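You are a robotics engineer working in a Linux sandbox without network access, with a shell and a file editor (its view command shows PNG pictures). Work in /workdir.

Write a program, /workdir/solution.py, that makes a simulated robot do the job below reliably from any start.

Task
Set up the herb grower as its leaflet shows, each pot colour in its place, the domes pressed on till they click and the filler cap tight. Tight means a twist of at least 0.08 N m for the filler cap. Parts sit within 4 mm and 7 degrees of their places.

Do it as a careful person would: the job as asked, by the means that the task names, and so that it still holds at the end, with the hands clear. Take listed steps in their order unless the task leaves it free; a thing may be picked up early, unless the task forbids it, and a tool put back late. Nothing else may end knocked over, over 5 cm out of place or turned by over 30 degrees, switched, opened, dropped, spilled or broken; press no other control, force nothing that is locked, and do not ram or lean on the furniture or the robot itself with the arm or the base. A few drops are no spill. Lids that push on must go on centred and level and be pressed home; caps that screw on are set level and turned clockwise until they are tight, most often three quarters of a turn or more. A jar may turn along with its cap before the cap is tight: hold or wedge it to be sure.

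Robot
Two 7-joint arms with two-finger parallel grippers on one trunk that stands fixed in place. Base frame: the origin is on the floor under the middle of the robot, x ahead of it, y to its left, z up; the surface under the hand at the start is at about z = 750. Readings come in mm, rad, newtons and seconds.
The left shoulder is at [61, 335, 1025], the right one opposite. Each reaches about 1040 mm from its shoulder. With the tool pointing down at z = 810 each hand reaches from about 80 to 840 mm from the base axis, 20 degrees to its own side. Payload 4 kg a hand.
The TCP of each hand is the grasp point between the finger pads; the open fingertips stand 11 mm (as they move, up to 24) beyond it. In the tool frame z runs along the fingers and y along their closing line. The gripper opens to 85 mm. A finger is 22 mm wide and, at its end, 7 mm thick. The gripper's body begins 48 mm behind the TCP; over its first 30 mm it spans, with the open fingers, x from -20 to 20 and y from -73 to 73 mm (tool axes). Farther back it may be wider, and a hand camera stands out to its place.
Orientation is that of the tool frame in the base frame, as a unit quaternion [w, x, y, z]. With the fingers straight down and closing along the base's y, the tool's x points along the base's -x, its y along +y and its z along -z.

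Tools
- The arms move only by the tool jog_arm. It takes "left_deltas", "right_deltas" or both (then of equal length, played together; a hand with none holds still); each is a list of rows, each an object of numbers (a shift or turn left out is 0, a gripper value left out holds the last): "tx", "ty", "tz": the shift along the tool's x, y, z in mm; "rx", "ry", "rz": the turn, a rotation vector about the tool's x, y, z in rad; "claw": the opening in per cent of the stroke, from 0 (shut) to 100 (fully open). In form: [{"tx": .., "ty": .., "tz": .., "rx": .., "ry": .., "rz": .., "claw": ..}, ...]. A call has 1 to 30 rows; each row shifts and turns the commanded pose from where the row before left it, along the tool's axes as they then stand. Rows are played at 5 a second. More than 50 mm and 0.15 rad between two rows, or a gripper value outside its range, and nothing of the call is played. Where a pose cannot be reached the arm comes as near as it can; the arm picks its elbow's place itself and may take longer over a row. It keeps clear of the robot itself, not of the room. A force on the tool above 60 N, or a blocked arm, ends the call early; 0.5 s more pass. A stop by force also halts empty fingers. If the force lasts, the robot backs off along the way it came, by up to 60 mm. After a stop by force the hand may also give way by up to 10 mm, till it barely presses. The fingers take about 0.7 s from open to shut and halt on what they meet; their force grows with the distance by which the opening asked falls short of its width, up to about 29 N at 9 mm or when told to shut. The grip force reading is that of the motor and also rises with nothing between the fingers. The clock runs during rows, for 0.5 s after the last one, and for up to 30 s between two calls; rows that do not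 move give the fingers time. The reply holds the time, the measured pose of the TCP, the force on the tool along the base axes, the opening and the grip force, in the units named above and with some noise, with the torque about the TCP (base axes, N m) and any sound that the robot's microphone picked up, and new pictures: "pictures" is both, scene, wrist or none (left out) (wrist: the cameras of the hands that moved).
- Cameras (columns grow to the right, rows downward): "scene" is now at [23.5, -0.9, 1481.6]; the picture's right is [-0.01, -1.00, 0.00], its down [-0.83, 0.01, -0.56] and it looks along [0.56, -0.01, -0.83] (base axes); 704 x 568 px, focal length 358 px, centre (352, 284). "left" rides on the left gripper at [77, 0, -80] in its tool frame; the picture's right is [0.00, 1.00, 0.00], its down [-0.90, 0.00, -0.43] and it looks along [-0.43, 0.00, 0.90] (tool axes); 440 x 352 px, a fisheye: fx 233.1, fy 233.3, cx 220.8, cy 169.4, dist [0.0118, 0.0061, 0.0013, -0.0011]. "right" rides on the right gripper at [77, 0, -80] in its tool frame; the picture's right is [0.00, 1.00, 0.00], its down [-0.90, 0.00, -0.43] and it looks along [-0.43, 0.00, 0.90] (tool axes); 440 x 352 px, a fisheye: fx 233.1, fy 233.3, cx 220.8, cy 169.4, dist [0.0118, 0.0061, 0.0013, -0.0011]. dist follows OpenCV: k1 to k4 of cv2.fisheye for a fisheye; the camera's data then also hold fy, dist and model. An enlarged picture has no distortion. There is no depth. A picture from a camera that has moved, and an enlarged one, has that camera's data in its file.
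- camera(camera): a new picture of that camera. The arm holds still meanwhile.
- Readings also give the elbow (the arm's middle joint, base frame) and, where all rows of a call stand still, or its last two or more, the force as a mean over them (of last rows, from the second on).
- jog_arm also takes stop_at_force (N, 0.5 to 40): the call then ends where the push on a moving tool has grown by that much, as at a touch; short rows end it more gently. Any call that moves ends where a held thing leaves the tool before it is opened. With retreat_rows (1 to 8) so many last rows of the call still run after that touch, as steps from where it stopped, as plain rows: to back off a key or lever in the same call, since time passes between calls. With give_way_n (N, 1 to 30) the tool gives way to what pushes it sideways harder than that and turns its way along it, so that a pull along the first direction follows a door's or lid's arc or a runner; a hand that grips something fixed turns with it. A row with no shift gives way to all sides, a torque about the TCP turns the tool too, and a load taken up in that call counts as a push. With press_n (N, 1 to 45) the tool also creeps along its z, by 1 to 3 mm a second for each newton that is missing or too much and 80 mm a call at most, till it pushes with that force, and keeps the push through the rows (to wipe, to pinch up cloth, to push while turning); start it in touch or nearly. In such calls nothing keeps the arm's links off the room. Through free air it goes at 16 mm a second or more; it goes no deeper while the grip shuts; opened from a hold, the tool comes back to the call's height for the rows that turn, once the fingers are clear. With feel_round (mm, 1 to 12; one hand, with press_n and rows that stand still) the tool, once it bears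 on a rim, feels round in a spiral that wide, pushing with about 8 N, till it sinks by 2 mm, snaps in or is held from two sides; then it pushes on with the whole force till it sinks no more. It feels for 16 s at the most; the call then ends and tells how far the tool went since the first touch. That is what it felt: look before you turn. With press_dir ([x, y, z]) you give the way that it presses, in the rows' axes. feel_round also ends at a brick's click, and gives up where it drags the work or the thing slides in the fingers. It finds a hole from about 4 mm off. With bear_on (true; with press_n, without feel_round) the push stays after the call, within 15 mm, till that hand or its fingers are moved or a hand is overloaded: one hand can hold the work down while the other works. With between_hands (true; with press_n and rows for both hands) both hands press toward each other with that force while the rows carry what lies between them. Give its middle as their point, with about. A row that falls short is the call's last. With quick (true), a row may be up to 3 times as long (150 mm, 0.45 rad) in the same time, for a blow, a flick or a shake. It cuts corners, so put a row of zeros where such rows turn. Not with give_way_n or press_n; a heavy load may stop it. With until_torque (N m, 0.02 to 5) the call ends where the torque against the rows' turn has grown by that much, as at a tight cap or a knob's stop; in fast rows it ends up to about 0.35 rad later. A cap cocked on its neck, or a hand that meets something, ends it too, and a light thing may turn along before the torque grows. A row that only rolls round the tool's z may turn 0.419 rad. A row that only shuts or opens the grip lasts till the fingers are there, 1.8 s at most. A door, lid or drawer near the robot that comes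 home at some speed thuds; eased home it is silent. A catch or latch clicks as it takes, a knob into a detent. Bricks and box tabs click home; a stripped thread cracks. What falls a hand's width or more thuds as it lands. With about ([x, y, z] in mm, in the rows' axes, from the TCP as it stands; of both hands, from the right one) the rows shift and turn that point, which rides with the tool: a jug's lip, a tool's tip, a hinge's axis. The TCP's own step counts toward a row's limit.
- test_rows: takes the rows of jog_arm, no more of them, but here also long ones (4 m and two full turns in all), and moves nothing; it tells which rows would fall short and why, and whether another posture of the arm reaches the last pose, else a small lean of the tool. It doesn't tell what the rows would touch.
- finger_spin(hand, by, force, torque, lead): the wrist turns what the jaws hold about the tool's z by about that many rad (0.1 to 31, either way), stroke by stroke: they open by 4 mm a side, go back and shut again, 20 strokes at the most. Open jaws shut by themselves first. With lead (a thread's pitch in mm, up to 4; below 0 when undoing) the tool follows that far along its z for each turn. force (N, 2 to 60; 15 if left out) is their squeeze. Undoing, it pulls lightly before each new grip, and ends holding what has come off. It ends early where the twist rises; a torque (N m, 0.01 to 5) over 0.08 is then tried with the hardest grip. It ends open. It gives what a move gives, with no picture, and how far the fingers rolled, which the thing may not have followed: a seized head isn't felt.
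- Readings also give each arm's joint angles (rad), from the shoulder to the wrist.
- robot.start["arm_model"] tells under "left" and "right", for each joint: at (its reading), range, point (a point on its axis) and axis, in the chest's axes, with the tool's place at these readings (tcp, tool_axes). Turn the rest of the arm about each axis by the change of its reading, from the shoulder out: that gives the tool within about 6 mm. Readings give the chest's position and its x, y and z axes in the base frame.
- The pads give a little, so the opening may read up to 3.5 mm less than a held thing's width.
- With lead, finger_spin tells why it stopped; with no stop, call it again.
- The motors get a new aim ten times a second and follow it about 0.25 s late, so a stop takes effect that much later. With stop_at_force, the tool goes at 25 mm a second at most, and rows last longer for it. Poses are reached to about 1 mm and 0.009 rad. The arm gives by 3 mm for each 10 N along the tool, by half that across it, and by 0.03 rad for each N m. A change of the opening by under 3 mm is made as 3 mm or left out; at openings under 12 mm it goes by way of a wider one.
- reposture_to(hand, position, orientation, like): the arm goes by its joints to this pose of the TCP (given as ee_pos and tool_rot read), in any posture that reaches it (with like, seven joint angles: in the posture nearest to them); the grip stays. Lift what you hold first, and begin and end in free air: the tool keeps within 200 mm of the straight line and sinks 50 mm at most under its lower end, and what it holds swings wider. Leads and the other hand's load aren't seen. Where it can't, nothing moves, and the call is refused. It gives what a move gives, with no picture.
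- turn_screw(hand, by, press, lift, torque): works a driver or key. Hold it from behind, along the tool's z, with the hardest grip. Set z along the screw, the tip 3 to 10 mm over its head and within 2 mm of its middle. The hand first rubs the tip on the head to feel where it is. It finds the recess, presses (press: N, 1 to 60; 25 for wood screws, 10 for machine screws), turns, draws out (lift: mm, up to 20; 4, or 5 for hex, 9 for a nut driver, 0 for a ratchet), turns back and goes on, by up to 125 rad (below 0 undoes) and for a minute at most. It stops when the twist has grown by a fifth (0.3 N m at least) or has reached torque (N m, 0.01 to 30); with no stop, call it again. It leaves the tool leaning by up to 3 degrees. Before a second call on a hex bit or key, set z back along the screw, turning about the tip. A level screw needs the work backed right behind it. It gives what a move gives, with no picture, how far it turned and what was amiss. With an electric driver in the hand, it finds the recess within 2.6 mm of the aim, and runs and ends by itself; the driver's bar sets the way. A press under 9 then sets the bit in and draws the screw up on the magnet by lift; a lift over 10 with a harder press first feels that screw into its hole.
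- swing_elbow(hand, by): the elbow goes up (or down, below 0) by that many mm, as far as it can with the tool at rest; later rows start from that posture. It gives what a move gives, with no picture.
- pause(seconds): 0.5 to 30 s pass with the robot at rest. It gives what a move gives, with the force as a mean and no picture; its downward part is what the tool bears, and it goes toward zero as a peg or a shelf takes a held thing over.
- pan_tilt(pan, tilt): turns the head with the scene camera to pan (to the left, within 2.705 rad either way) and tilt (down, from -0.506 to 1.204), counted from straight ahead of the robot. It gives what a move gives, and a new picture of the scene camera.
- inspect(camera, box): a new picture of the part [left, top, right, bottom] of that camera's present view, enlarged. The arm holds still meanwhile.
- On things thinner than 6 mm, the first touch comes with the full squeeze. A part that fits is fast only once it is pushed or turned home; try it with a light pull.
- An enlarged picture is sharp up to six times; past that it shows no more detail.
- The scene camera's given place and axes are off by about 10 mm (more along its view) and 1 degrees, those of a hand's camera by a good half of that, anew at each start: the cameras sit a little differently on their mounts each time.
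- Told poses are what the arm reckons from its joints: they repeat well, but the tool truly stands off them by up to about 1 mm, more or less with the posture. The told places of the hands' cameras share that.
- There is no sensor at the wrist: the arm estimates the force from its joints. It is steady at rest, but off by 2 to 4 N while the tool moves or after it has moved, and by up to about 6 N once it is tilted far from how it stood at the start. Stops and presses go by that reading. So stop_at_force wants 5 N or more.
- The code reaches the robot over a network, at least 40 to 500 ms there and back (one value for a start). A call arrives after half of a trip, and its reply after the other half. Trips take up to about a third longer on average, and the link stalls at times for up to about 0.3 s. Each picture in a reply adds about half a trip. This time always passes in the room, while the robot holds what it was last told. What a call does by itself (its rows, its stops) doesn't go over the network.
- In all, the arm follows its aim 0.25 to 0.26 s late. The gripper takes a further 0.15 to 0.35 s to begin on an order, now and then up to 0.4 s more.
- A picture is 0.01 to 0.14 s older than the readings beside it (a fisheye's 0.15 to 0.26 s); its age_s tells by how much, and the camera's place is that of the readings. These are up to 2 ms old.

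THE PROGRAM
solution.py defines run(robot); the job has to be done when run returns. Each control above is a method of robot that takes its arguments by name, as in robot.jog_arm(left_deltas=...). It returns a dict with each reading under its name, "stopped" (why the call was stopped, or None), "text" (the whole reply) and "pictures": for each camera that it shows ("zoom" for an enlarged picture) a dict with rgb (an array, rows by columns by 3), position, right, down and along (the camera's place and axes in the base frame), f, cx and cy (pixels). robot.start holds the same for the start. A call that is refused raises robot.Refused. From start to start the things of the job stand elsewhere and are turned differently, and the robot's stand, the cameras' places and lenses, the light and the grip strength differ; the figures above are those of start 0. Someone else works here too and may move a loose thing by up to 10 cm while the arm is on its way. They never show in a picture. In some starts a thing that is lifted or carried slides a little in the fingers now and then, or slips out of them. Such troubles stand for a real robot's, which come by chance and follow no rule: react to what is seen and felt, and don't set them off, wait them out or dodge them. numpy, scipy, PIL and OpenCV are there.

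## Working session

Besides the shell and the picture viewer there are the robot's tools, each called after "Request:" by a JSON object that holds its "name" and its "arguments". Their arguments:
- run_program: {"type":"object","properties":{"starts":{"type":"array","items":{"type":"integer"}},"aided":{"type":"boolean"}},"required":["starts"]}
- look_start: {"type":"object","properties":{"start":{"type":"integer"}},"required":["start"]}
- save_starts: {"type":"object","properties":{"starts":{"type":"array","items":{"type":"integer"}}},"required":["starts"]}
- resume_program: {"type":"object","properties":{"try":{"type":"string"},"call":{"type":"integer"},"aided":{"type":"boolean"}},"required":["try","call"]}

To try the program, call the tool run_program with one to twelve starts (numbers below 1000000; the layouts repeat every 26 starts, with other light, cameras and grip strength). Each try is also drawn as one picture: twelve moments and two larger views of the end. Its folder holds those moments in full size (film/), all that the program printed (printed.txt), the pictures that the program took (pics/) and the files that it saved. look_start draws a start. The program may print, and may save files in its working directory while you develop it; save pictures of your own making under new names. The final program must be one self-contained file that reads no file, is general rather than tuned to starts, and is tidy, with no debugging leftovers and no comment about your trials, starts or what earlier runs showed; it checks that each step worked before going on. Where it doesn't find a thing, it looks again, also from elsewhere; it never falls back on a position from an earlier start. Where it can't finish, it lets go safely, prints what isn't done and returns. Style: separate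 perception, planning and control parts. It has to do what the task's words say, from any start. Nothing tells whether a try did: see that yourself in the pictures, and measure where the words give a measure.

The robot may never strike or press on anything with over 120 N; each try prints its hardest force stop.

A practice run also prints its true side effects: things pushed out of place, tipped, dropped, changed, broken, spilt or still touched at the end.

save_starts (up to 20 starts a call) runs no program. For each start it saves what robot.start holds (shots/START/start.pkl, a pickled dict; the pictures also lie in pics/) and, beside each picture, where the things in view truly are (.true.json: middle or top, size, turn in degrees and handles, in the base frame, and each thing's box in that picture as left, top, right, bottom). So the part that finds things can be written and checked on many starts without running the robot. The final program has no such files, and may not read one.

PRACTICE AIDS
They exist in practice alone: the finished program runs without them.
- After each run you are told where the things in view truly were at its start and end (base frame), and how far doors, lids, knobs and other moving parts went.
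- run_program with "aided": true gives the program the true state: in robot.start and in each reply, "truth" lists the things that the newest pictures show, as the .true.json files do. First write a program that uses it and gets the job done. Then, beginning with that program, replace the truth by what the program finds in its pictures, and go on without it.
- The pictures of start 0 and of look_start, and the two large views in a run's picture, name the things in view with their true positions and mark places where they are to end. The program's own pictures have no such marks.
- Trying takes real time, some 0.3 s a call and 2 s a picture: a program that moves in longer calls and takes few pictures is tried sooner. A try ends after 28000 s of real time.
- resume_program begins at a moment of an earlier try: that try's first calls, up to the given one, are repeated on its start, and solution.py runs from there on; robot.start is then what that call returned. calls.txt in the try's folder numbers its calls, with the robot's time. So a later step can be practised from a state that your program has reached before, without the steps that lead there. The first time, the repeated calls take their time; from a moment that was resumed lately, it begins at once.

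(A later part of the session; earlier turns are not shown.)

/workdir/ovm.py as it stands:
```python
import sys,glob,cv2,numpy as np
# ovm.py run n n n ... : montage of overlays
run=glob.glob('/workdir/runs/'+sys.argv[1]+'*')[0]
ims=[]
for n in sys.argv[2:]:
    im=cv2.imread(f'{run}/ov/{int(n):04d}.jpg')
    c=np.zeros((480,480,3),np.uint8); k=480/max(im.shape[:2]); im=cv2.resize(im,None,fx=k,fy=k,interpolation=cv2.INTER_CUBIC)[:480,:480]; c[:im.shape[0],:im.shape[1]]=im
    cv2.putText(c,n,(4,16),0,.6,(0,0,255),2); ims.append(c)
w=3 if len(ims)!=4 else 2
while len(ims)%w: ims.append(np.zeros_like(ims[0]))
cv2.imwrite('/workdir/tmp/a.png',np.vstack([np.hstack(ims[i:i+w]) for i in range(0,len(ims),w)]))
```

```bash
cd /workdir; sed -n 240,463p dev/p5_job.py
```

```text
        before = hand.load
        known = view, before, hand.grip, hand.pose.R @ hand.axes, hand.gap
        pose, quality = fit_held(*known)
        slid, quality_if_slid = fit_held(*known, slid=True)
        if quality_if_slid > (0.7 if quality < 0.45 else max(0.92, quality + 0.1)):
            pose, quality = slid, quality_if_slid
        if quality > 0.35:
            hand.hold = hand.pose.inverse() @ pose
        return length(hand.load.pose.p - before.pose.p) > 6

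    def find_mouth(self, hand, view, seat):
        """Brings a seat's place up to date with a view from above it; tells whether it shows there."""
        carrier = seat.carrier
        covers = [hand.load] + [thing for thing in self.bench.built[2:] if thing is not carrier and thing.kind is not PLUG]
        yaws = np.arange(-1, 1.1, 0.5) * DEG if seat.kind is DECK else (0.0,)
        pose, quality = seek(view, Thing(seat.mouth, carrier.pose), 4, 0.5, yaws, covers)
        if quality > 0.6:
            self.bench.move_grower(carrier.pose, pose)
        return quality > 0.6

    def aim(self, hand, seat, symmetry):
        """From above the seat, measures how the part sits in the hand and where the seat is; gives the tool's goal."""
        for _ in range(3):
            seated = Thing(seat.kind, seat.pose @ symmetry)
            goal = seated.pose @ hand.hold.inverse()
            self.go(hand, hover_pose(goal, seated, seat, hand.points(hand.gap), Relief(self.bench)))
            load = hand.load
            view = hand.look(np.vstack([load.pose(load.kind.skin), around(seat.pose.p + Z * seat.entry, 32)]))
            if not self.check_hold(hand, view):
                break
        if not self.find_mouth(hand, view, seat) and not self.grower_found:
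            raise Trouble(f'the place for the {seat.kind.name} is not where it was')
        return seat.pose @ symmetry @ hand.hold.inverse()

    @staticmethod
    def lower(hand, seat, goal, drop, feel_round):
        """Lowers the part into its seat and presses it home if it needs that; tells whether it went in."""
        end, mouth = goal.shifted(Z * (drop + seat.thread)), goal.shifted(Z * seat.entry)
        deep_enough = end.p[2] + max(2.5, 0.4 * (seat.entry - drop - 20))
        hand.follow([Pose((*goal.p[:2], hand.pose.p[2]), goal.R), mouth.shifted(Z * 7)])
        if not hand.feel_to(mouth.shifted(-Z * 4), 2.0, expected=np.inf if seat.push else deep_enough):
            hand.feel_to(end.shifted(-Z * (0 if drop else 5)), expected=deep_enough)
        if seat.push or hand.pose.p[2] > deep_enough:
            hand.press(min(seat.push or 6, 12))
        if feel_round and hand.pose.p[2] > deep_enough and 'snap' not in hand.sounds:
            hand.press(max(seat.push, 8), feel_round=3)
        if seat.kind is DOME and 'snap' not in hand.sounds and hand.pose.p[2] < deep_enough + 1:
            hand.press(seat.push)
        if 'snap' in hand.sounds or hand.pose.p[2] < deep_enough:
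            hand.relax()
            return True
        hand.rise(max(5.0, mouth.p[2] + 7 - hand.pose.p[2]))
        return False

    def insert(self, hand, seat, plan):
        """Brings the part into its seat; where it meets the rim, it is tried again farther and farther round about."""
        for radius in (0, 0, 1.5, 3):
            goal = self.aim(hand, seat, plan.symmetry)
            if any(self.lower(hand, seat, goal.shifted(offset), plan.drop, seat.kind.is_round and not radius)
                   for offset in offsets(goal, radius)):
                return
        raise Trouble(f'the {seat.kind.name} does not go in')

    def press_on(self, hand, seat):
        """Presses on the top of a dome that sits in its pot, with the fingers shut; tells whether it clicks."""
        top = seat.pose.p + Z * (seat.kind.height + tip_reach(0))
        R = min((pointing(yaw * DEG) for yaw in range(0, 360, 30)), key=lambda R: strain(hand.side, Pose(top, R)))
        self.go(hand, Pose(top + Z * 30, R), 0)
        hand.feel_to(Pose(top, R), 2.5, expected=top[2] + 12)
        hand.press(seat.push)
        hand.relax()
        hand.rise(30)
        return 'snap' in hand.sounds

    @staticmethod
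    def tighten(hand):
        """Screws the cap down; tells whether the twist rose, and rose again at once on a second try."""
        for _ in range(4):
            rolled, stopped = hand.screw(16, CAP_TORQUE)
            if stopped and rolled < 0.8:
                return True
        return False

    def check_seated(self, hand, seat):
        """Looks at a seat; gives the pose of the part there (None if none shows), and whether it sits as it should."""
        kind, views = seat.kind, []
        covers = self.bench.things()
        top = seat.pose(kind.middle) + Z * (kind.height / 2 - 5)
        for R in (hand.pose.R, pointing(bearing(hand.pose.R[:, 0]) + np.pi / 2, 50 * DEG)):
            views.append(self.look_at(hand, top, R, 130 + kind.size * 0.6, 110))
            self.bench.track_grower(views[-1], [Thing(kind, seat.pose)])
            thing = Thing(kind.seated, seat.pose)
            pose, quality = fit(views, thing, (2.5, 2.5, 3, 0.03, 0.03, 0.02), 5.0, covers=covers)
            off = pose(kind.middle) - thing.middle
            there = quality > 0.6 and (kind not in (PLUG, DOME) or shows_peat(views[-1], seat.carrier) == (kind is PLUG))
            if there and off[2] < 3 and length(off[:2]) < 8 and angle_between(pose.R[:, 2], Z) < 6 * DEG:
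                if kind is POLE:
                    return fit(views, thing, (0.2, 0.2, 0, 0.02, 0.02, 0.01), 3.0, pivot=seat.pose.p, covers=covers)[0], True
                return seat.pose, True
        return pose if there else None, False

    def finish(self, hand, seat):
        """Makes fast the part that the hand has brought into its seat, and books it as mounted if it is."""
        if seat.kind is CAP:
            fast = self.tighten(hand)
            hand.rise(45)
        else:
            hand.release()
            hand.rise(45)
            fast = seat.kind is not DOME or 'snap' in hand.sounds or self.press_on(hand, seat)
        pose, sits = self.check_seated(hand, seat)
        self.book(seat, pose or seat.pose, fast and (sits or pose is None))

    def book(self, seat, pose, mounted):
        thing = Thing(seat.kind, pose)
        (self.bench.built if mounted else self.bench.loose).append(thing)
        seat.part = thing if mounted else None

    def is_occupied(self, hand, seat):
        """Whether a part has got into a seat unawares; it is made fast and booked, or else noted as loose."""
        pose, sits = self.check_seated(hand, seat)
        if sits and seat.kind is DOME and 'snap' not in hand.sounds:
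            self.press_on(hand, seat)
            pose, sits = self.check_seated(hand, seat)
        if pose:
            self.book(seat, pose, sits and seat.kind is not CAP)
        return pose is not None

    def find_fallen(self, hand, kind):
        """Looks for a part that has left the fingers: in the open seats near by, on the table, and on the deck."""
        place, R = hand.pose.p * (1, 1, 0) + Z * TABLE, hand.pose.R
        hand.rise(40)
        seats = [seat for seat in self.seats if seat.kind is kind and not seat.part]
        if any(length((place - seat.pose.p)[:2]) < 60 + kind.size / 2 and self.is_occupied(hand, seat) for seat in seats):
            return
        self.bench.notice([self.look_at(hand, place, R, 330)])
        if kind.is_round and self.bench.missing(kind):
            self.search_deck(hand, kind)

    def attempt(self, seat, put_down_before):
        """One go at bringing a part to its seat; tells whether it was only put down on the way."""
        hand, plan = self.take(seat, put_down_before)
        hand.sounds = ''
        try:
            try:
                if seat.kind is CAP and length(plan.origin.p - seat.pose.p) < 12:
                    hand.unscrew()
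                if plan.seat is not seat:
                    self.put_down(hand, plan.seat.pose @ plan.symmetry, plan.drop)
                    return True
                self.insert(hand, seat, plan)
            except Trouble as trouble:
                if not hand.kind:
                    raise
                print(f'Putting the {seat.kind.name} back: {trouble}.')
                self.failed.append(plan)
                self.put_down(hand, plan.origin)
                self.find_grower(hand)
                if seat.kind.is_round:
                    self.is_occupied(hand, seat)
                return False
        except Slipped as trouble:
            print(f'Looking again: {trouble}.')
            self.find_fallen(hand, seat.kind)
            return False
        self.finish(hand, seat)
        return False

    def mount(self, seat):
        """Tries until a part is in this seat."""
        put_down_before, restarts, self.failed, self.grower_found = False, 0, [], False
        for _ in range(8):
            try:
                put_down_before = self.attempt(seat, put_down_before)
            except Trouble as trouble:
                restarts += 1
                if restarts > 2:
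                    raise
                print(f'Starting this step anew: {trouble}.')
                self.clear_hands()
                self.search(seat.kind)
            if seat.part:
                print(f'The {seat.kind.name} is in place.')
                return
        raise Trouble(f'the {seat.kind.name} could not be mounted')

    def clear_hands(self):
        """Sets down whatever a hand holds, and takes both hands out of the way as far as they will go."""
        for hand in self.hands.values():
            try:
                if hand.kind:
                    self.lay_aside(hand)
                if not hand.parked:
                    self.park(hand)
            except Trouble as trouble:
                print(f'The {hand.name} hand could not be cleared: {trouble}.')

    def lay_aside(self, hand):
        """Sets the held part on a free spot of the table as it hangs in the hand."""
        load = hand.load
        for pose in free_spots(load, load.pose.R, Relief(self.bench), self.bench.tank.middle[1]):
            if strain(hand.side, pose @ hand.hold.inverse()) < 2:
                self.put_down(hand, pose)
                return
        raise Trouble(f'there is no room for the {load.kind.name}')

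    def build(self):
        if not self.bench:
            self.survey()
        for seat in self.seats:
            if not seat.part:
                self.mount(seat)


def run(robot):
    job = Job(robot)
    try:
        job.build()
    except Trouble as trouble:
        print(f'Giving up: {trouble}.')
    finally:
        job.clear_hands()
        missing = [seat.kind.name for seat in job.seats[1:] if not seat.part]
        print('Not in place: ' + ', '.join(missing) + '.' if missing else 'The herb grower is set up.')
```

```bash
cd /workdir; cat dev/hooks.py; cat lg.sh; cat runs/021_start61/printed.txt | tail -20; cat runs/021_start57/printed.txt | tail -30
```

```text
# ---------------- development hooks ----------------
import time as _time, os as _os, pickle as _pickle, traceback as _tb
np.set_printoptions(suppress=True, precision=2, linewidth=220)
SEED = 0
_S = dict(t=0.0, n=0, truth=None, job=None)
def log(*a):
    with open('log.txt', 'a') as f: print('%6.1f' % _S['t'], *a, file=f)
_print = print
def print(*a, **k):
    if 'file' in k: return _print(*a, **k)
    log('>>', *a)
    if not str(a[0]).endswith('is in place.'): _print('%.0f' % _S['t'], *a)
def _ps(p): return '%s r%s' % (p.p.round(1), np.degrees(turn_vector(p.R)).round(1))
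def _tool(p):
    c = turn_onto(p.R[:, 2], -Z) @ p.R[:, 0]
    return '%s yaw %.0f tilt %.0f' % (p.p.round(1), np.degrees(bearing(c)), np.degrees(np.arcsin(p.R[2, 0])))
class _Robot:
    def __init__(s, r):
        s._r = r; s.start = r.start; s.Refused = r.Refused
        if globals().get('_STATE'):
            s.start = dict(r.pause(seconds=0.5)); s.start['pictures'] = {n: r.camera(camera=n)['pictures'][n] for n in ('left', 'right')}
    def __getattr__(s, name):
        f = getattr(s._r, name)
        def call(**kw):
            r = f(**kw); _S['n'] += 1
            _S['t'] = r.get('time_s', _S['t'])
            if _S['t'] > 1550 and not _S.get('over'): _S['over'] = 1; raise KeyError('dev time cap')
            if r.get('truth'): _S['truth'] = r['truth']
            h = kw.get('hand') or ('left' if 'left_deltas' in kw else 'right')
            if name == 'test_rows':
                if 'fall short' in r['text']: log('  #%d test_rows' % _S['n'], r['text'][:300])
            elif name != 'inspect':
                opt = {k: (np.round(v, 2).tolist() if not isinstance(v, str) else v) for k, v in kw.items() if 'deltas' not in k and k not in ('hand', 'press_dir', 'like', 'orientation')}
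                rows = kw.get(h + '_deltas', [])
                w, x, y, z = r[h + '_tool_rot']; P = Pose(r[h + '_ee_pos'], Rotation.from_quat([x, y, z, w]).as_matrix())
                known = ('stopped', 'text', 'pictures', 'time_s', 'truth', 'chest position', 'chest axes', 'head pan, tilt')
                extra = {k: v for k, v in r.items() if k not in known and not k.startswith(('left_', 'right_', 'left joints', 'right joints', 'stopped'))}
                log('  #%d' % _S['n'], name[:4], h[0], len(rows), opt or '', _tool(P), 'F', r[h + '_ft_force'], 'g', r[h + '_finger_gap'], 'q', np.round(r[h + '_joint angles'], 1), extra or '', r['stopped'] or '')
                if 'feel_round' in kw or name == 'finger_spin':
                    with open('texts.txt', 'a') as g: _print('#%d' % _S['n'], r['text'], file=g)
            return r
        return call
def draw(view, things, covers=(), k=1):
    im = cv2.resize(np.clip(view.rgb[..., ::-1], 0, 255).astype(np.uint8), None, fx=k, fy=k)
    for t, col in things:
        if share_shown(view, t) == 0: continue
        P, N = outline(view, t.kind, t.pose); P = t.pose(P); P = P[view.shows(P, [c for c in covers if c is not t])]
        for u, v in (view.project(P) + .5) * k - .5: cv2.circle(im, (int(round(u)), int(round(v))), 0, col, -1)
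        u, v = view.project(t.middle) * k
        if abs(u) < 5000 and abs(v) < 5000 and t.score != 1: cv2.putText(im, '%s%.2f' % (t.kind.name[:3], t.score), (int(u) + 10, int(v)), 0, .4, (255, 0, 0), 1)
    return im
_look = Hand.look
def _hlook(s, *a, **k):
    v = _look(s, *a, **k); v.n = _S['n']; v.truth = _S['truth']; v.drawn = []
    _os.makedirs('views', exist_ok=True)
    with open('views/%04d.pkl' % v.n, 'wb') as f:
        J = _S['job']; B = J.bench
        ser = lambda T: [(t.kind.name, t.pose.p, t.pose.R, t.score) for t in T]
        _pickle.dump(dict(jpg=cv2.imencode('.png', v.raw)[1], told=(v.told.p, v.told.R), f=v.f, centre=v.centre, name=s.name, wood=s.camera.wood, mount=s.camera.mount, fingers=v.fingers,
                          tool=(s.pose.p, s.pose.R), truth=v.truth, built=ser(B.built) if B else [], loose=ser(B.loose) if B else [], load=ser([s.load]) if s.kind else []), f)
    return v
Hand.look = _hlook
_vinit = View.__init__
def _vi(s, picture, *a): _vinit(s, picture, *a); s.raw = picture['rgb']
View.__init__ = _vi
def _true(view, thing, pose):
    T = [t for t in (getattr(view, 'truth', None) or []) if thing.kind.name.split()[-1] in t['name'] and 'centre' in t]
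    if not T: return ''
    m = pose(thing.kind.middle); t = min(T, key=lambda t: length(m - t['centre']))
    return 'true-err %s tilt %s yaw %s' % ((m - t['centre']).round(1), t['tilt'], t['yaw']) if length(m - t['centre']) < 30 else ''
_fit = fit; _quiet = [0]
def fit(views, thing, *a, **k):
    pose, q = _fit(views, thing, *a, **k)
    if not _quiet[0]:
        v = views[-1]
        log('    fit', v.n, thing.kind.name, 'q %.2f' % q, 'moved', (pose(thing.kind.middle) - thing.middle).round(1), np.degrees(turn_vector(pose.R @ thing.pose.R.T)).round(1), _true(v, thing, pose))
        v.drawn += [(Thing(thing.kind, pose), (255, 0, 255) if not v.drawn else (0, 255, 255))]
        _os.makedirs('ov', exist_ok=True); cv2.imwrite('ov/%04d.jpg' % v.n, draw(v, v.drawn, [c for c in k.get('covers', ()) if c.kind is not v.drawn[0][0].kind or len(v.drawn) == 1]))
    return pose, q
def _hush(f):
    def g(*a, **k):
        _quiet[0] += 1
        try: return f(*a, **k)
        finally: _quiet[0] -= 1
    return g
_cal = _hush(calibrate)
def calibrate(views, tank):
    r = _cal(views, tank); log('calibrated on', len(r), 'tank', _ps(tank.pose), {v.camera.name: (v.camera.mount * [1, 1, 1, 1e3, 1e3, 1e3]).round(1) for v in r}); return r
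_notice = _hush(Bench.notice)
def _n(s, views, *a, **k):
    t0 = _time.process_time(); r = _notice(s, views, *a, **k)
    _os.makedirs('ov', exist_ok=True)
    for v in views: cv2.imwrite('ov/%04d.jpg' % v.n, draw(v, [(t, (255, 0, 255)) for t in s.loose], s.built))
    T = [t for t in s.loose if len(views) > 1 or share_shown(views[0], t, s.built) > .7]
    log('    notice', [v.n for v in views], '%.1fs' % (_time.process_time() - t0), ('\n       ' if len(views) > 1 else '; ').join('%s %s %s%.2f' % (t.kind.name, t.middle.round(1), '' if t.upright else 'tilt %.0f ' % np.degrees(angle_between(t.pose.R[:, 2], Z)), t.score) for t in T))
    return r
Bench.notice = _n
_carve = Bench.carve
def _c(s, views):
    _carve(s, views); a = np.clip((s.clutter - TABLE) * .77, 0, 255).astype(np.uint8); b = np.clip((paint(s.things()) - TABLE > 0) * 80 + (paint(s.things()) - TABLE) * 2, 0, 255).astype(np.uint8)
    cv2.imwrite('map.png', np.dstack([np.where(a > 0, 120, 0).astype(np.uint8), b, a])[::-1, ::-1])
Bench.carve = _c
_plan = plan_part
def plan_part(thing, seat, *a, **k):
    t0 = _time.process_time(); p = _plan(thing, seat, *a, **k)
    log('  plan', thing.kind.name, thing.middle.round(1), '%.1fs' % (_time.process_time() - t0), 'NONE' if p is None else 'cost %.1f side %d pick %s gap %.0f drop %.1f -> %s %s' % (p.cost, p.side, _tool(p.pick), p.gap, p.drop, 'seat' if p.seat is seat else 'STOP', _tool(p.seat.pose @ p.symmetry @ thing.pose.inverse() @ p.pick)))
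    return p
_jinit = Job.__init__
_KN = {k.name: k for k in KINDS + [TANK]}
def _ji(s, robot):
    _S['job'] = s; _jinit(s, robot)
    if globals().get('_STATE'):
        import base64, zlib
        d = _pickle.loads(zlib.decompress(base64.b64decode(_STATE)))
        T = lambda L: [Thing(_KN[n], Pose(p, R), q) for n, p, R, q in L]
        built = T(d['built']); s.bench = Bench(built[0]); s.bench.built = built; s.bench.loose = T(d['loose']); s.bench.clutter = d['clutter']
        for seat, t in zip(s.seats, built): seat.part = t
        for h in s.hands.values(): h.camera.mount, h.camera.wood, h.parked = d['cams'][h.name]
        _S['n'] = d['n'] + 3
_mount = Job.mount
def _m(s, seat):
    ser = lambda T: [(t.kind.name, t.pose.p, t.pose.R, t.score) for t in T]
    _os.makedirs('states', exist_ok=True); import zlib
    with open('states/%04d.z' % _S['n'], 'wb') as f:
        f.write(zlib.compress(_pickle.dumps(dict(n=_S['n'], built=ser(s.bench.built), loose=ser(s.bench.loose), clutter=s.bench.clutter, cams={h.name: (h.camera.mount, h.camera.wood, h.parked) for h in s.hands.values()}))))
    log('== state', _S['n'], 'before', seat.kind.name, s.seats.index(seat))
    return _mount(s, seat)
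Job.mount = _m
Job.__init__ = _ji
_run = run
def run(robot):
    try: (globals().get('experiment') or _run)(_Robot(robot))
    except Exception:
        log(_tb.format_exc()); _print(_tb.format_exc()[-90:])
_study = _hush(Bench.study)
def _st(s, views, thing):
    t0 = _time.process_time(); r = _study(s, views, thing)
    _os.makedirs('ov', exist_ok=True)
    for v in views: cv2.imwrite('ov/%04d.jpg' % v.n, draw(v, [(r or thing, (255, 0, 255))], s.built))
    log('    study', [v.n for v in views], '%.1fs' % (_time.process_time() - t0), thing.kind.name, thing.middle.round(1), '->', r and '%s tilt %.0f bottom %.1f %.2f %s' % (r.middle.round(1), np.degrees(angle_between(r.pose.R[:, 2], Z)), r.bottom, r.score, _true(views[-1], r, r.pose)))
    return r
Bench.study = _st
#!/bin/sh
# lg.sh run from_time to_time
awk -v a=$2 -v b=$3 '{t=$1+0; if ($1 ~ /^[0-9.]+$/) on=(t>=a && t<=b); if (on) print}' /workdir/runs/$1*/log.txt | sed -e 's/ q \[[^]]*\]//' -e "s/{'stop_at_force': 7.0}/saf/" -e 's/stopped in row \([0-9]*\) ([a-z]* hand): the force on the tool changed by as much as was asked/TOUCH\1/' -e 's/  */ /g' -e 's/jog_ //' | sed -e "s/; the commanded pose[^{]*/ /" -e "s/stopped in row /S/g" -e "s/the [a-z]* tool went since the first touch/went/" | cut -c1-${4:-200}
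80 Giving up: the left arm does not reach [ 569. -145.  949.].
84 Not in place: pot deck, green pot, purple pot, yellow pot, yellow pot, green pot, plug, plug, plug, plug, plug, dome, dome, dome, dome, dome, filler cap, level float, lamp pole, lamp.
256 Putting the pot deck back: the place for the pot deck is not where it was.
267 Starting this step anew: the right arm does not reach [507. 180. 805.].
267 The right hand could not be cleared: there is no room for the pot deck.
382 Giving up: no pot deck is in sight.
382 The right hand could not be cleared: there is no room for the pot deck.
382 Not in place: pot deck, green pot, purple pot, yellow pot, yellow pot, green pot, plug, plug, plug, plug, plug, dome, dome, dome, dome, dome, filler cap, level float, lamp pole, lamp.
```

```bash
cd /workdir; ./lg.sh 021_start61 0 100 220 | tail -40; ./lg.sh 021_start57 130 330 220 | tail -90
```

```text
 6.8 #1 repo l 0 {'position': [420.0, 520.0, 1080.0]} [ 420.3 519.8 1079.8] yaw -0 tilt 10 F [2.0, 0.2, 1.6] g 85.2 
 15.9 #2 repo r 0 {'position': [420.0, -520.0, 1080.0]} [ 419.8 -519.9 1079.9] yaw -0 tilt 10 F [1.2, 0.0, -1.2] g 85.2 
 18.3 #4 l 5 [ 429.9 439.9 1150.6] yaw 0 tilt 25 F [1.0, 0.2, 0.6] g 85.2 
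 22.3 #7 l 9 [ 720. 440.1 1149.8] yaw 0 tilt 25 F [1.2, 0.1, 1.2] g 85.2 
 25.3 #10 l 9 [ 719.3 150.1 1149.2] yaw 0 tilt 25 F [-0.2, 1.1, 0.3] g 85.2 
 28.2 #13 l 9 [ 429.5 151.9 1150.5] yaw -0 tilt 25 F [0.4, 2.7, 1.7] g 85.2 
 31.5 #16 l 11 [ 419.3 520.2 1079.2] yaw -0 tilt 10 F [1.0, -0.3, 2.0] g 85.2 
 33.9 #18 r 5 [ 429.9 -440.1 1150.2] yaw 0 tilt 25 F [0.5, 1.1, 2.1] g 85.2 
 37.7 #21 r 9 [ 719.8 -439.8 1151.2] yaw 0 tilt 25 F [0.6, 0.8, 0.2] g 85.2 
 40.6 #24 r 9 [ 720. -150.2 1151.2] yaw 0 tilt 25 F [0.7, -1.7, 0.9] g 85.2 
 43.6 #27 r 9 [ 430.4 -149.6 1150.1] yaw -0 tilt 25 F [2.3, -1.0, 0.8] g 85.2 
 43.6 fit 5 tank q 0.67 moved [-0.8 1.6 -3.8] [-0.1 0. -0.1] 
 43.6 fit 11 tank q 0.27 moved [ 2.2 2.3 -1. ] [0. 0.2 1. ] 
 43.6 fit 14 tank q 0.37 moved [-0.9 1.6 5.7] [-0.1 -0.1 -0.1] 
 43.6 fit 19 tank q 0.38 moved [-1.7 -0.2 8.5] [ 0.2 -0.1 -0.4] 
 43.6 fit 22 tank q 0.25 moved [ 0.3 2.9 -2.8] [-0.3 -0.2 0.5] 
 43.6 fit 25 tank q 1.00 moved [ 4.3 -1. 8.3] [-0.2 -0.5 -0.3] 
 43.6 fit 28 tank q 1.00 moved [-1.5 -0.8 9.7] [-0.2 -0.2 -0.3] 
 43.6 DROPS [np.int64(8), np.int64(13), np.int64(18)]
 53.3 #30 r 13 [ 571.3 -134. 948.5] yaw 75 tilt 5 F [0.2, 2.1, 0.9] g 85.2 
 58.2 #33 r 12 [ 509. -155.8 912.2] yaw 10 tilt 40 F [1.7, -1.1, 2.8] g 85.2 
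 62.5 #36 r 13 [ 568.5 -144. 949.1] yaw -60 tilt 10 F [1.5, -1.3, 0.3] g 85.2 
 66.2 #39 r 12 [ 419.8 -520.1 1079.2] yaw -0 tilt 10 F [1.0, 1.4, 0.7] g 85.2 
 70.9 #41 l 18 [ 572.9 -154.6 945.5] yaw -75 tilt 5 F [-0.4, -0.5, 2.9] g 85.2 
 74.5 #44 l 12 [ 509.3 -133.9 912.3] yaw -10 tilt 40 F [-0.6, 1.6, 1.9] g 85.2 
 74.5 #46 test_rows left hand would fall short: row 14 (row 14: joint 4 at its end (1 is at the shoulder); short by 4.0 mm and 0.052 rad; no clear posture reaches the last pose from here; it does with the tool turned by 
 77.0 #48 l 6 [ 509.5 -133.8 1060.3] yaw -10 tilt 40 F [2.1, 0.1, 0.5] g 85.2 
 80.3 #49 repo l 0 {'position': [480.0, 50.0, 1080.0]} [ 480.1 49.9 1080.2] yaw 60 tilt 10 F [0.4, -1.1, 1.6] g 85.2 
 80.3 #50 test_rows left hand would fall short: row 12 (row 12: joint 4 at its end (1 is at the shoulder); short by 15.0 mm and 0.0 rad; no clear posture reaches the last pose from here; it does with the tool turned by [
 80.3 >> Giving up: the left arm does not reach [ 569. -145. 949.].
 84.3 #52 l 13 [ 420.7 520.6 1080.3] yaw -0 tilt 10 F [0.5, 0.2, 0.8] g 85.2 
 84.3 >> Not in place: pot deck, green pot, purple pot, yellow pot, yellow pot, green pot, plug, plug, plug, plug, plug, dome, dome, dome, dome, dome, filler cap, level float, lamp pole, lamp.
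 green pot [741.6 5.8 775.5] 0.80
 lamp pole [518.1 396. 756. ] tilt 90 0.80
 dome [ 574.9 -383.1 768.5] 0.80
 dome [ 386.6 -239. 768.5] 0.79
 level float [ 847.7 -548.5 790. ] 0.78
 plug [441.6 -93.3 777. ] 0.71
 dome [ 529.8 -751. 769. ] tilt 90 0.71
 yellow pot [791.1 302.3 775.5] 0.66
 yellow pot [685.4 84.2 775.5] 0.64
 dome [776.2 742.5 768.5] 0.57
 dome [ 906.4 -364.5 768.5] 0.56
 dome [892.6 -36.2 768.5] 0.55
 215.6 plan pot deck [505.8 158.4 765.5] 0.1s cost 2.5 side -1 pick [506.7 175.9 790.4] yaw -93 tilt -10 gap 36 drop 0.0 -> seat [547.9 -89.8 851.8] yaw 0 tilt -10
 230.1 #109 r 16 [500.6 50. 979. ] yaw -93 tilt -10 F [1.0, 0.7, 0.2] g 85.1 
 230.1 notice [110] 1.2s pot deck [506.4 160.6 765.5] 0.83; purple pot [672.1 325.6 775.5] 0.82; lamp pole [518.1 396. 756. ] tilt 90 0.80
 230.1 plan pot deck [506.4 160.6 765.5] 0.0s cost 2.5 side -1 pick [507.2 178.1 790.4] yaw -93 tilt -10 gap 36 drop 0.0 -> seat [547.9 -89.8 851.8] yaw 0 tilt -10
 235.1 #112 r 7 [505.8 178.8 821.1] yaw -93 tilt -10 F [0.6, 1.4, 0.1] g 36.5 
 235.1 fit 113 pot deck q 0.77 moved [-0.3 -1.5 0. ] [ 0. -0. -0.1] true-err [0.1 1.1 0.5] tilt 0 yaw 177.0
 238.4 #114 r 8 {'stop_at_force': 7} [507.6 177.9 790.1] yaw -92 tilt -10 F [-0.2, 2.0, 0.2] g 36.5 
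 240.2 #115 r 1 [507.7 177.9 790.6] yaw -92 tilt -10 F [0.0, 2.1, 0.1] g 10.1 
 240.2 #116 test_rows right hand would fall short: row 1, 2, 3, 4, 5, 6 (row 1: joint 4 at its end (1 is at the shoulder); short by 22.0 mm and 0.0 rad; another posture of the arm reaches the last pose)
 245.3 #118 r 15 [ 507.7 177.8 1059.3] yaw -92 tilt -10 F [0.4, -0.1, -2.7] g 10.1 
 251.8 #119 repo r 0 {'position': [480.0, -90.16, 1080.0]} [ 479.7 -90. 1079.6] yaw 0 tilt -10 F [-0.1, 0.9, -3.5] g 10.1 
 255.7 #121 r 12 [504.1 -90.6 885. ] yaw 0 tilt -10 F [0.6, 1.5, -1.9] g 10.1 
 255.7 fit 122 pot deck q 0.76 moved [ 0.1 -0. 0.2] [-0.1 -0.1 0.3] true-err [1.2 0.3 0.1] tilt 0 yaw -90.0
 255.7 fit 122 pot deck q 0.78 moved [ 0.1 -0. -0.5] [-0.1 0.1 0.3] true-err [1.2 0.3 0.4] tilt 0 yaw -90.0
 255.7 fit 122 tank q 0.05 moved [ 0. -0.1 0. ] [-0. -0. -0.1] 
 255.7 fit 122 tank q 0.05 moved [ 0. -0.1 0. ] [-0. -0. -0.] 
 255.7 >> Putting the pot deck back: the place for the pot deck is not where it was.
 255.7 #123 test_rows right hand would fall short: row 12, 13, 14, 15, 16 (row 12: joint 6 at its end (1 is at the shoulder); short by 18.0 mm and 0.105 rad; another posture of the arm reaches the last pose)
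 260.8 #125 r 10 [ 503.7 -90.2 1059.8] yaw 0 tilt -10 F [0.3, 0.2, -2.1] g 10.1 
 266.9 #126 repo r 0 {'position': [480.0, -50.0, 1080.0]} [ 480.4 -50.1 1080. ] yaw -92 tilt -10 F [-0.3, 1.0, -3.2] g 10.1 
 266.9 #127 test_rows right hand would fall short: row 11, 12, 13 (row 11: joint 4, 6 at its end (1 is at the shoulder); short by 5.0 mm and 0.0 rad; another posture of the arm reaches the last pose)
 266.9 >> Starting this step anew: the right arm does not reach [507. 180. 805.].
 266.9 >> The right hand could not be cleared: there is no room for the pot deck.
 273.8 #129 r 24 [ 418.6 -520.1 1081.6] yaw 0 tilt 10 F [0.5, 1.8, -2.7] g 10.1 
 276.8 #131 l 5 [ 430.5 499.8 1150.2] yaw -0 tilt 25 F [1.8, -0.4, -1.9] g 85.1 
 281.8 #134 l 9 [ 720.1 500.6 1149.6] yaw 0 tilt 25 F [-1.6, -0.7, 0.5] g 85.1 
 285.8 #137 l 9 [ 718.9 209.8 1150.8] yaw -0 tilt 25 F [0.7, -0.3, -0.9] g 85.1 
 289.8 #140 l 9 [ 429.9 210.5 1150.9] yaw 0 tilt 25 F [1.8, -1.7, 1.2] g 85.1 
 289.8 notice [132, 135, 138, 141] 4.5s dome [ 327. -451.9 768.5] 0.94
 plug [ 622.5 -541.5 777. ] 0.92
 rack [ 503.8 -372.7 762.5] 0.90
 filler cap [ 688.8 -494.7 757. ] 0.90
 lamp [ 686.1 -338.8 765.9] 0.89
 plug [ 583.7 -308.7 777. ] 0.84
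 plug [ 485.3 -416.9 782. ] 0.83
 plug [ 359.9 -527.4 777. ] 0.83
 dome [ 720. -112.6 768.5] 0.81
 green pot [741.6 5.8 775.5] 0.80
 dome [ 574.9 -383.1 768.5] 0.80
 lamp pole [517.3 395.9 756. ] tilt 90 0.79
 dome [ 386.6 -239. 768.5] 0.79
 level float [ 847.7 -548.5 790. ] 0.78
 green pot [840.1 188.5 775.5] 0.78
 plug [441.6 -93.3 777. ] 0.71
 dome [ 529.8 -751. 769. ] tilt 90 0.71
 yellow pot [790.9 303.1 775.5] 0.65
 purple pot [670.5 321.6 775.5] 0.59
 yellow pot [686.9 86.4 775.5] 0.57
 dome [776.2 742.5 768.5] 0.57
 dome [ 906.4 -364.5 768.5] 0.56
 dome [777.4 805.8 768.5] 0.53
 298.4 #143 l 10 [ 420.9 520. 1080.8] yaw -0 tilt 10 F [0.6, -0.7, -0.3] g 85.1 
 301.3 #145 r 6 [ 430.6 -499.4 1150. ] yaw -0 tilt 25 F [-2.8, 0.6, -2.0] g 85.1 {'heard': 'thud'} 
 306.9 #148 r 16 [ 719. -500.3 1149.9] yaw -0 tilt 25 F [-1.7, 0.3, -1.1] g 85.1 
 312.3 #151 r 16 [ 720. -210.5 1150.6] yaw 0 tilt 25 F [-1.2, 0.7, -1.5] g 85.1 
 317.8 #154 r 16 [ 429.9 -210.9 1149.1] yaw -0 tilt 25 F [-1.3, 1.6, 0.5] g 85.1 
 317.8 notice [146, 149, 152, 155] 8.7s lamp [ 686.5 -338.6 765.9] 0.93
 dome [ 906.3 -364. 768.5] 0.92
 dome [ 719.6 -111.4 768.5] 0.89
 filler cap [ 688.8 -494.1 757. ] 0.86
 plug [ 621.8 -541.3 777. ] 0.85
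 dome [ 574.7 -383.3 768.5] 0.85
 plug [ 360.2 -526.9 777. ] 0.83
 plug [ 584.3 -308.1 777. ] 0.83
 plug [442.4 -93.5 777. ] 0.80
 green pot [741.6 5.8 775.5] 0.80
 lamp pole [517.3 395.9 756. ] tilt 90 0.79
 dome [ 387.2 -239.7 768.5] 0.78
 green pot [840.1 188.5 775.5] 0.78
 level float [ 847.9 -547.6 790. ] 0.75
 rack [ 504. -373.7 762.5] 0.74
 dome [ 529.8 -751. 769. ] tilt 90 0.71
 yellow pot [790.9 303.1 775.5] 0.65
 dome [898.8 8.8 768.5] 0.64
 purple pot [670.5 321.6 775.5] 0.59
 yellow pot [686.9 86.4 775.5] 0.57
 dome [776.2 742.5 768.5] 0.57
 dome [777.4 805.8 768.5] 0.53
```

```bash
cd /workdir; ./lg.sh 021_start57 40 216 200 | grep -v "^ [a-z]" | head -70; python3 ovm.py 021_start57 122; ls runs/021_start57
```

```text
 40.7 #18 r 5 [ 429.8 -440. 1149.9] yaw -0 tilt 25 F [-1.8, 0.2, 0.0] g 85.1 
 45.8 #21 r 9 [ 719.3 -438.9 1151. ] yaw 0 tilt 25 F [-1.8, 0.0, -0.6] g 85.1 
 49.9 #24 r 9 [ 721.1 -149.9 1149.5] yaw -0 tilt 25 F [-1.1, 0.6, -0.5] g 85.1 
 54.0 #27 r 9 [ 429.6 -149.8 1149.7] yaw -0 tilt 25 F [-2.1, 1.5, -0.8] g 85.1 
 54.0 fit 11 tank q 0.33 moved [-2.3 2.6 9.7] [-0. -0.4 -0.5] 
 54.0 fit 14 tank q 0.98 moved [-0.1 2. 5.3] [-0.3 -0. 0.3] 
 54.0 fit 25 tank q 0.98 moved [ 1. -1. 1.8] [ 0.5 -0.1 0. ] 
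 54.0 fit 28 tank q 0.99 moved [-1. -1.3 2.4] [0.6 0.2 0. ] 
 54.0 DROPS [np.int64(16), np.int64(17)]
 64.5 #30 r 13 [569.2 -71. 948. ] yaw 75 tilt 5 F [-0.3, 1.1, -1.3] g 85.1 
 69.9 #33 r 12 [507. -91.5 912.5] yaw 10 tilt 40 F [-1.6, 2.5, 0.0] g 85.1 
 74.7 #36 r 13 [565.6 -79.9 949. ] yaw -60 tilt 10 F [-1.5, 1.4, -1.3] g 85.1 
 79.8 #39 r 13 [ 418.7 -518.9 1081.2] yaw -0 tilt 10 F [-0.7, 1.0, -0.8] g 85.1 
 84.8 #41 l 17 [572. -90.6 948.9] yaw -75 tilt 5 F [0.0, 0.4, 0.4] g 85.1 
 89.6 #44 l 12 [507.2 -70.2 912.6] yaw -10 tilt 40 F [0.9, -1.8, 0.2] g 85.1 
 94.3 #47 l 13 [565.7 -81.1 948.5] yaw 60 tilt 10 F [-0.3, -2.0, 0.7] g 85.1 
 94.3 calibrated on 9 tank [565.4 -89.8 749.9] r[0. 0. 0.1] {'left': array([ -1. , 5.4, -15.3, 3.3, -3.6, 5.3]), 'right': array([ 3.8, 0.6, 8.8, 1.2, 9.7, -0.3])}
 94.3 notice [5, 8, 11, 14, 19, 22, 25, 28] 12.7s green pot [741. 6.3 775.5] 0.92
 94.3 == state 48 before pot deck 1
 94.3 #49 test_rows left hand would fall short: row 1, 2, 3 (row 1: joint 4, 6 at its end (1 is at the shoulder); short by 74.0 mm and 0.0 rad; another posture of the arm reaches the last pose)
 113.3 #51 l 5 [ 539.3 -80.6 1059.8] yaw 60 tilt 10 F [1.0, -2.3, 0.3] g 85.1 
 120.5 #52 repo l 0 {'position': [480.0, 500.0, 1080.0]} [ 480.5 499.6 1079.8] yaw -0 tilt 25 F [2.1, -1.5, -0.1] g 85.1 
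 123.2 #54 l 4 [ 429.8 500.1 1150.6] yaw 0 tilt 25 F [1.8, -0.6, 0.1] g 85.1 
 127.7 #57 l 9 [ 719.3 500.5 1149.4] yaw 0 tilt 25 F [-0.2, -0.3, -0.5] g 85.1 
 131.9 #60 l 9 [ 720.8 209.7 1149.2] yaw 0 tilt 25 F [-0.9, 0.2, 1.0] g 85.1 
 135.9 #63 l 9 [ 430. 210.1 1150.3] yaw 0 tilt 25 F [0.1, -1.9, 0.1] g 85.1 
 135.9 notice [55, 58, 61, 64] 4.2s green pot [741. 6.3 775.5] 0.92
 144.4 #66 l 10 [ 420.9 520.9 1081.3] yaw -0 tilt 10 F [1.2, -0.9, 0.9] g 85.1 
 146.9 #68 r 5 [ 430.1 -499.3 1150.5] yaw 0 tilt 25 F [-0.5, 0.7, -1.1] g 85.1 
 151.1 #71 r 9 [ 719.5 -499.9 1150.3] yaw 0 tilt 25 F [-1.7, 0.4, -0.4] g 85.1 
 155.2 #74 r 9 [ 719.4 -210. 1149.8] yaw -0 tilt 25 F [-1.6, 0.5, -2.2] g 85.1 
 159.4 #77 r 9 [ 429.5 -210.9 1148.4] yaw 0 tilt 25 F [-0.3, 0.4, -0.7] g 85.1 
 159.4 notice [69, 72, 75, 78] 7.7s lamp [ 686.6 -338.3 765.9] 0.97
 171.3 #80 r 10 [ 420. -519.9 1079.9] yaw 0 tilt 10 F [-1.4, 1.8, -1.1] g 85.1 
 174.2 #82 l 7 [ 430.6 369.9 1149.4] yaw 0 tilt 25 F [1.3, -2.0, -0.2] g 85.1 
 178.2 #85 l 9 [ 720.4 369.6 1149.3] yaw 0 tilt 25 F [0.5, -1.3, 0.4] g 85.1 
 182.3 #88 l 9 [ 718.6 80. 1150.5] yaw 0 tilt 25 F [0.0, -1.1, 1.1] g 85.1 
 186.2 #91 l 9 [ 429.9 81.7 1150.1] yaw -0 tilt 25 F [2.6, -1.8, 1.2] g 85.1 
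 186.2 notice [83, 86, 89, 92] 4.8s lamp [ 686.6 -338.3 765.9] 0.97
 195.9 #94 l 13 [ 418.5 519.7 1080.2] yaw 0 tilt 10 F [-0.9, 0.0, 2.4] g 85.1 
 200.7 #95 repo l 0 {'position': [420.0, 520.0, 1080.0]} [ 419.7 519.8 1080.1] yaw 0 tilt 10 F [1.9, -0.7, -1.9] g 85.1 
 203.3 #97 r 6 [ 429.6 -369. 1149.7] yaw -0 tilt 25 F [-1.5, 0.8, 0.3] g 85.1 
 207.5 #100 r 9 [ 720.5 -369.6 1149.8] yaw 0 tilt 25 F [-2.6, 1.6, -1.5] g 85.1 
 211.6 #103 r 9 [ 718.5 -79.8 1151.4] yaw 0 tilt 25 F [-1.8, 0.7, -0.9] g 85.1 
 215.6 #106 r 9 [ 430.8 -79.5 1149.1] yaw -0 tilt 25 F [-1.8, -0.1, 0.2] g 85.1 
 215.6 notice [98, 101, 104, 107] 8.8s dome [ 327. -451.9 768.5] 0.94
 215.6 plan pot deck [505.8 158.4 765.5] 0.1s cost 2.5 side -1 pick [506.7 175.9 790.4] yaw -93 tilt -10 gap 36 drop 0.0 -> seat [547.9 -89.8 851.8] yaw 0 tilt -10
calls.txt
film
film.png
log.txt
map.png
ov
pics
printed.txt
solution.py
states
views
```

View /workdir/tmp/a.png

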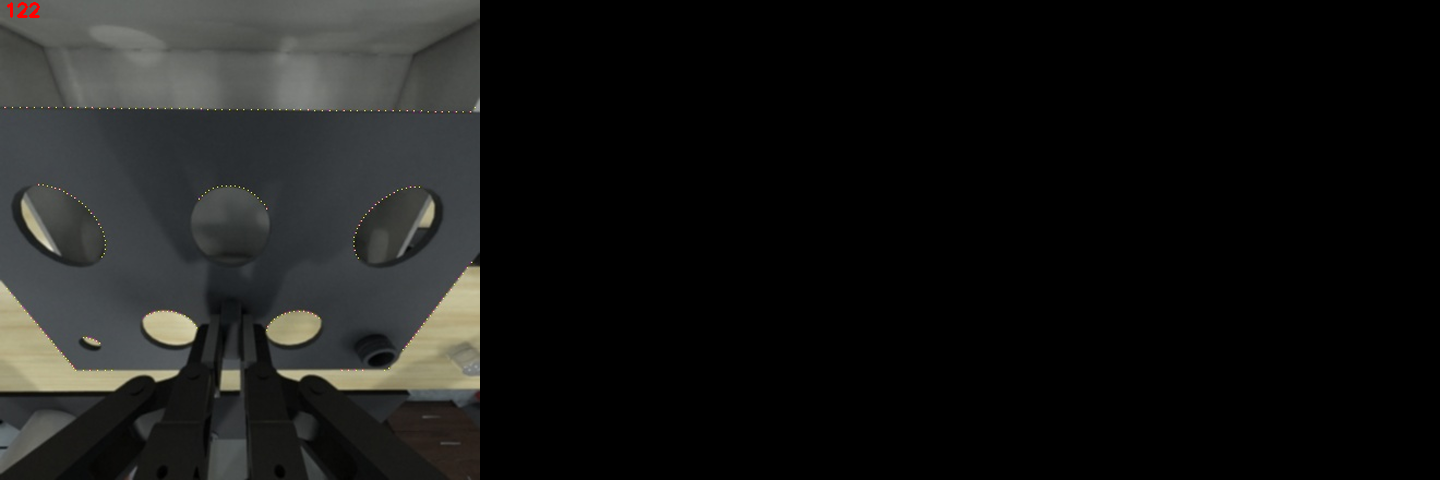

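```bash
cd /workdir; cat dev/load.py; cat ovm.py; python3 ovm.py 021_start57 11 14 61 64 89 92
```

```text
import glob,json,cv2,numpy as np,time,pickle,sys
sys.path.insert(0,'/workdir')
from mont import mont
for f in sorted(glob.glob('/workdir/dev/p[0-9]_*.py')): exec(compile(open(f).read(),f,'exec'))
np.set_printoptions(suppress=True,precision=2,linewidth=220)
_h=open('/workdir/dev/hooks.py').read(); exec(_h[_h.index('def draw('):_h.index('_look = Hand')])
KN={k.name:k for k in KINDS+[TANK]}
class Cam: pass
_cams={}
def lv(run,n,mount=None):
    run=glob.glob(f'/workdir/runs/{run}*')[0] if '/' not in run else run
    d=pickle.load(open(f'{run}/views/{n:04d}.pkl','rb'))
    if (run,d['name']) not in _cams:
        c=Cam(); c.name=d['name']; c.wood=d['wood']; c.mount=np.zeros(6)
        for f in sorted(glob.glob(f'{run}/views/*.pkl'))[::-1]:
            e=pickle.load(open(f,'rb'))
            if e['name']==c.name: c.mount=e['mount']; c.wood=e['wood']; break
        _cams[run,d['name']]=c
    p,R=d['told']; raw=cv2.imdecode(d['jpg'],1)
    v=View(dict(rgb=raw,position=p,right=R[:,0],down=R[:,1],along=R[:,2],f=d['f'],cx=d['centre'][0]+.5,cy=d['centre'][1]+.5),_cams[run,d['name']],d['fingers'])
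    T=lambda L:[Thing(KN[n],Pose(p,R),s) for n,p,R,s in L]
    v.n=n; v.raw=raw; v.tool=Pose(*d['tool']); v.truth=d['truth']; v.built=T(d['built']); v.loose=T(d['loose']); v.load=(T(d['load']) or [None])[0]
    return v
def nums(run):
    run=glob.glob(f'/workdir/runs/{run}*')[0] if '/' not in run else run
    return [int(f[-8:-4]) for f in sorted(glob.glob(f'{run}/views/*.pkl'))]
def survey(run):
    N=nums(run); V=[lv(run,n) for n in N[:15]]
    return [v for v in V if v.eye().p[2]>1200][:8],V[14].built[0]
def mapim(b):
    a=np.clip((b.clutter-TABLE)*.77,0,255).astype(np.uint8); g=paint(b.things())-TABLE; g=np.clip((g>0)*80+g*2,0,255).astype(np.uint8)
    return np.dstack([np.where(a>0,120,0).astype(np.uint8),g,a])[::-1,::-1]
M=(255,0,255)
import sys,glob,cv2,numpy as np
# ovm.py run n n n ... : montage of overlays
run=glob.glob('/workdir/runs/'+sys.argv[1]+'*')[0]
ims=[]
for n in sys.argv[2:]:
    im=cv2.imread(f'{run}/ov/{int(n):04d}.jpg')
    c=np.zeros((480,480,3),np.uint8); k=480/max(im.shape[:2]); im=cv2.resize(im,None,fx=k,fy=k,interpolation=cv2.INTER_CUBIC)[:480,:480]; c[:im.shape[0],:im.shape[1]]=im
    cv2.putText(c,n,(4,16),0,.6,(0,0,255),2); ims.append(c)
w=3 if len(ims)!=4 else 2
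while len(ims)%w: ims.append(np.zeros_like(ims[0]))
cv2.imwrite('/workdir/tmp/a.png',np.vstack([np.hstack(ims[i:i+w]) for i in range(0,len(ims),w)]))
```

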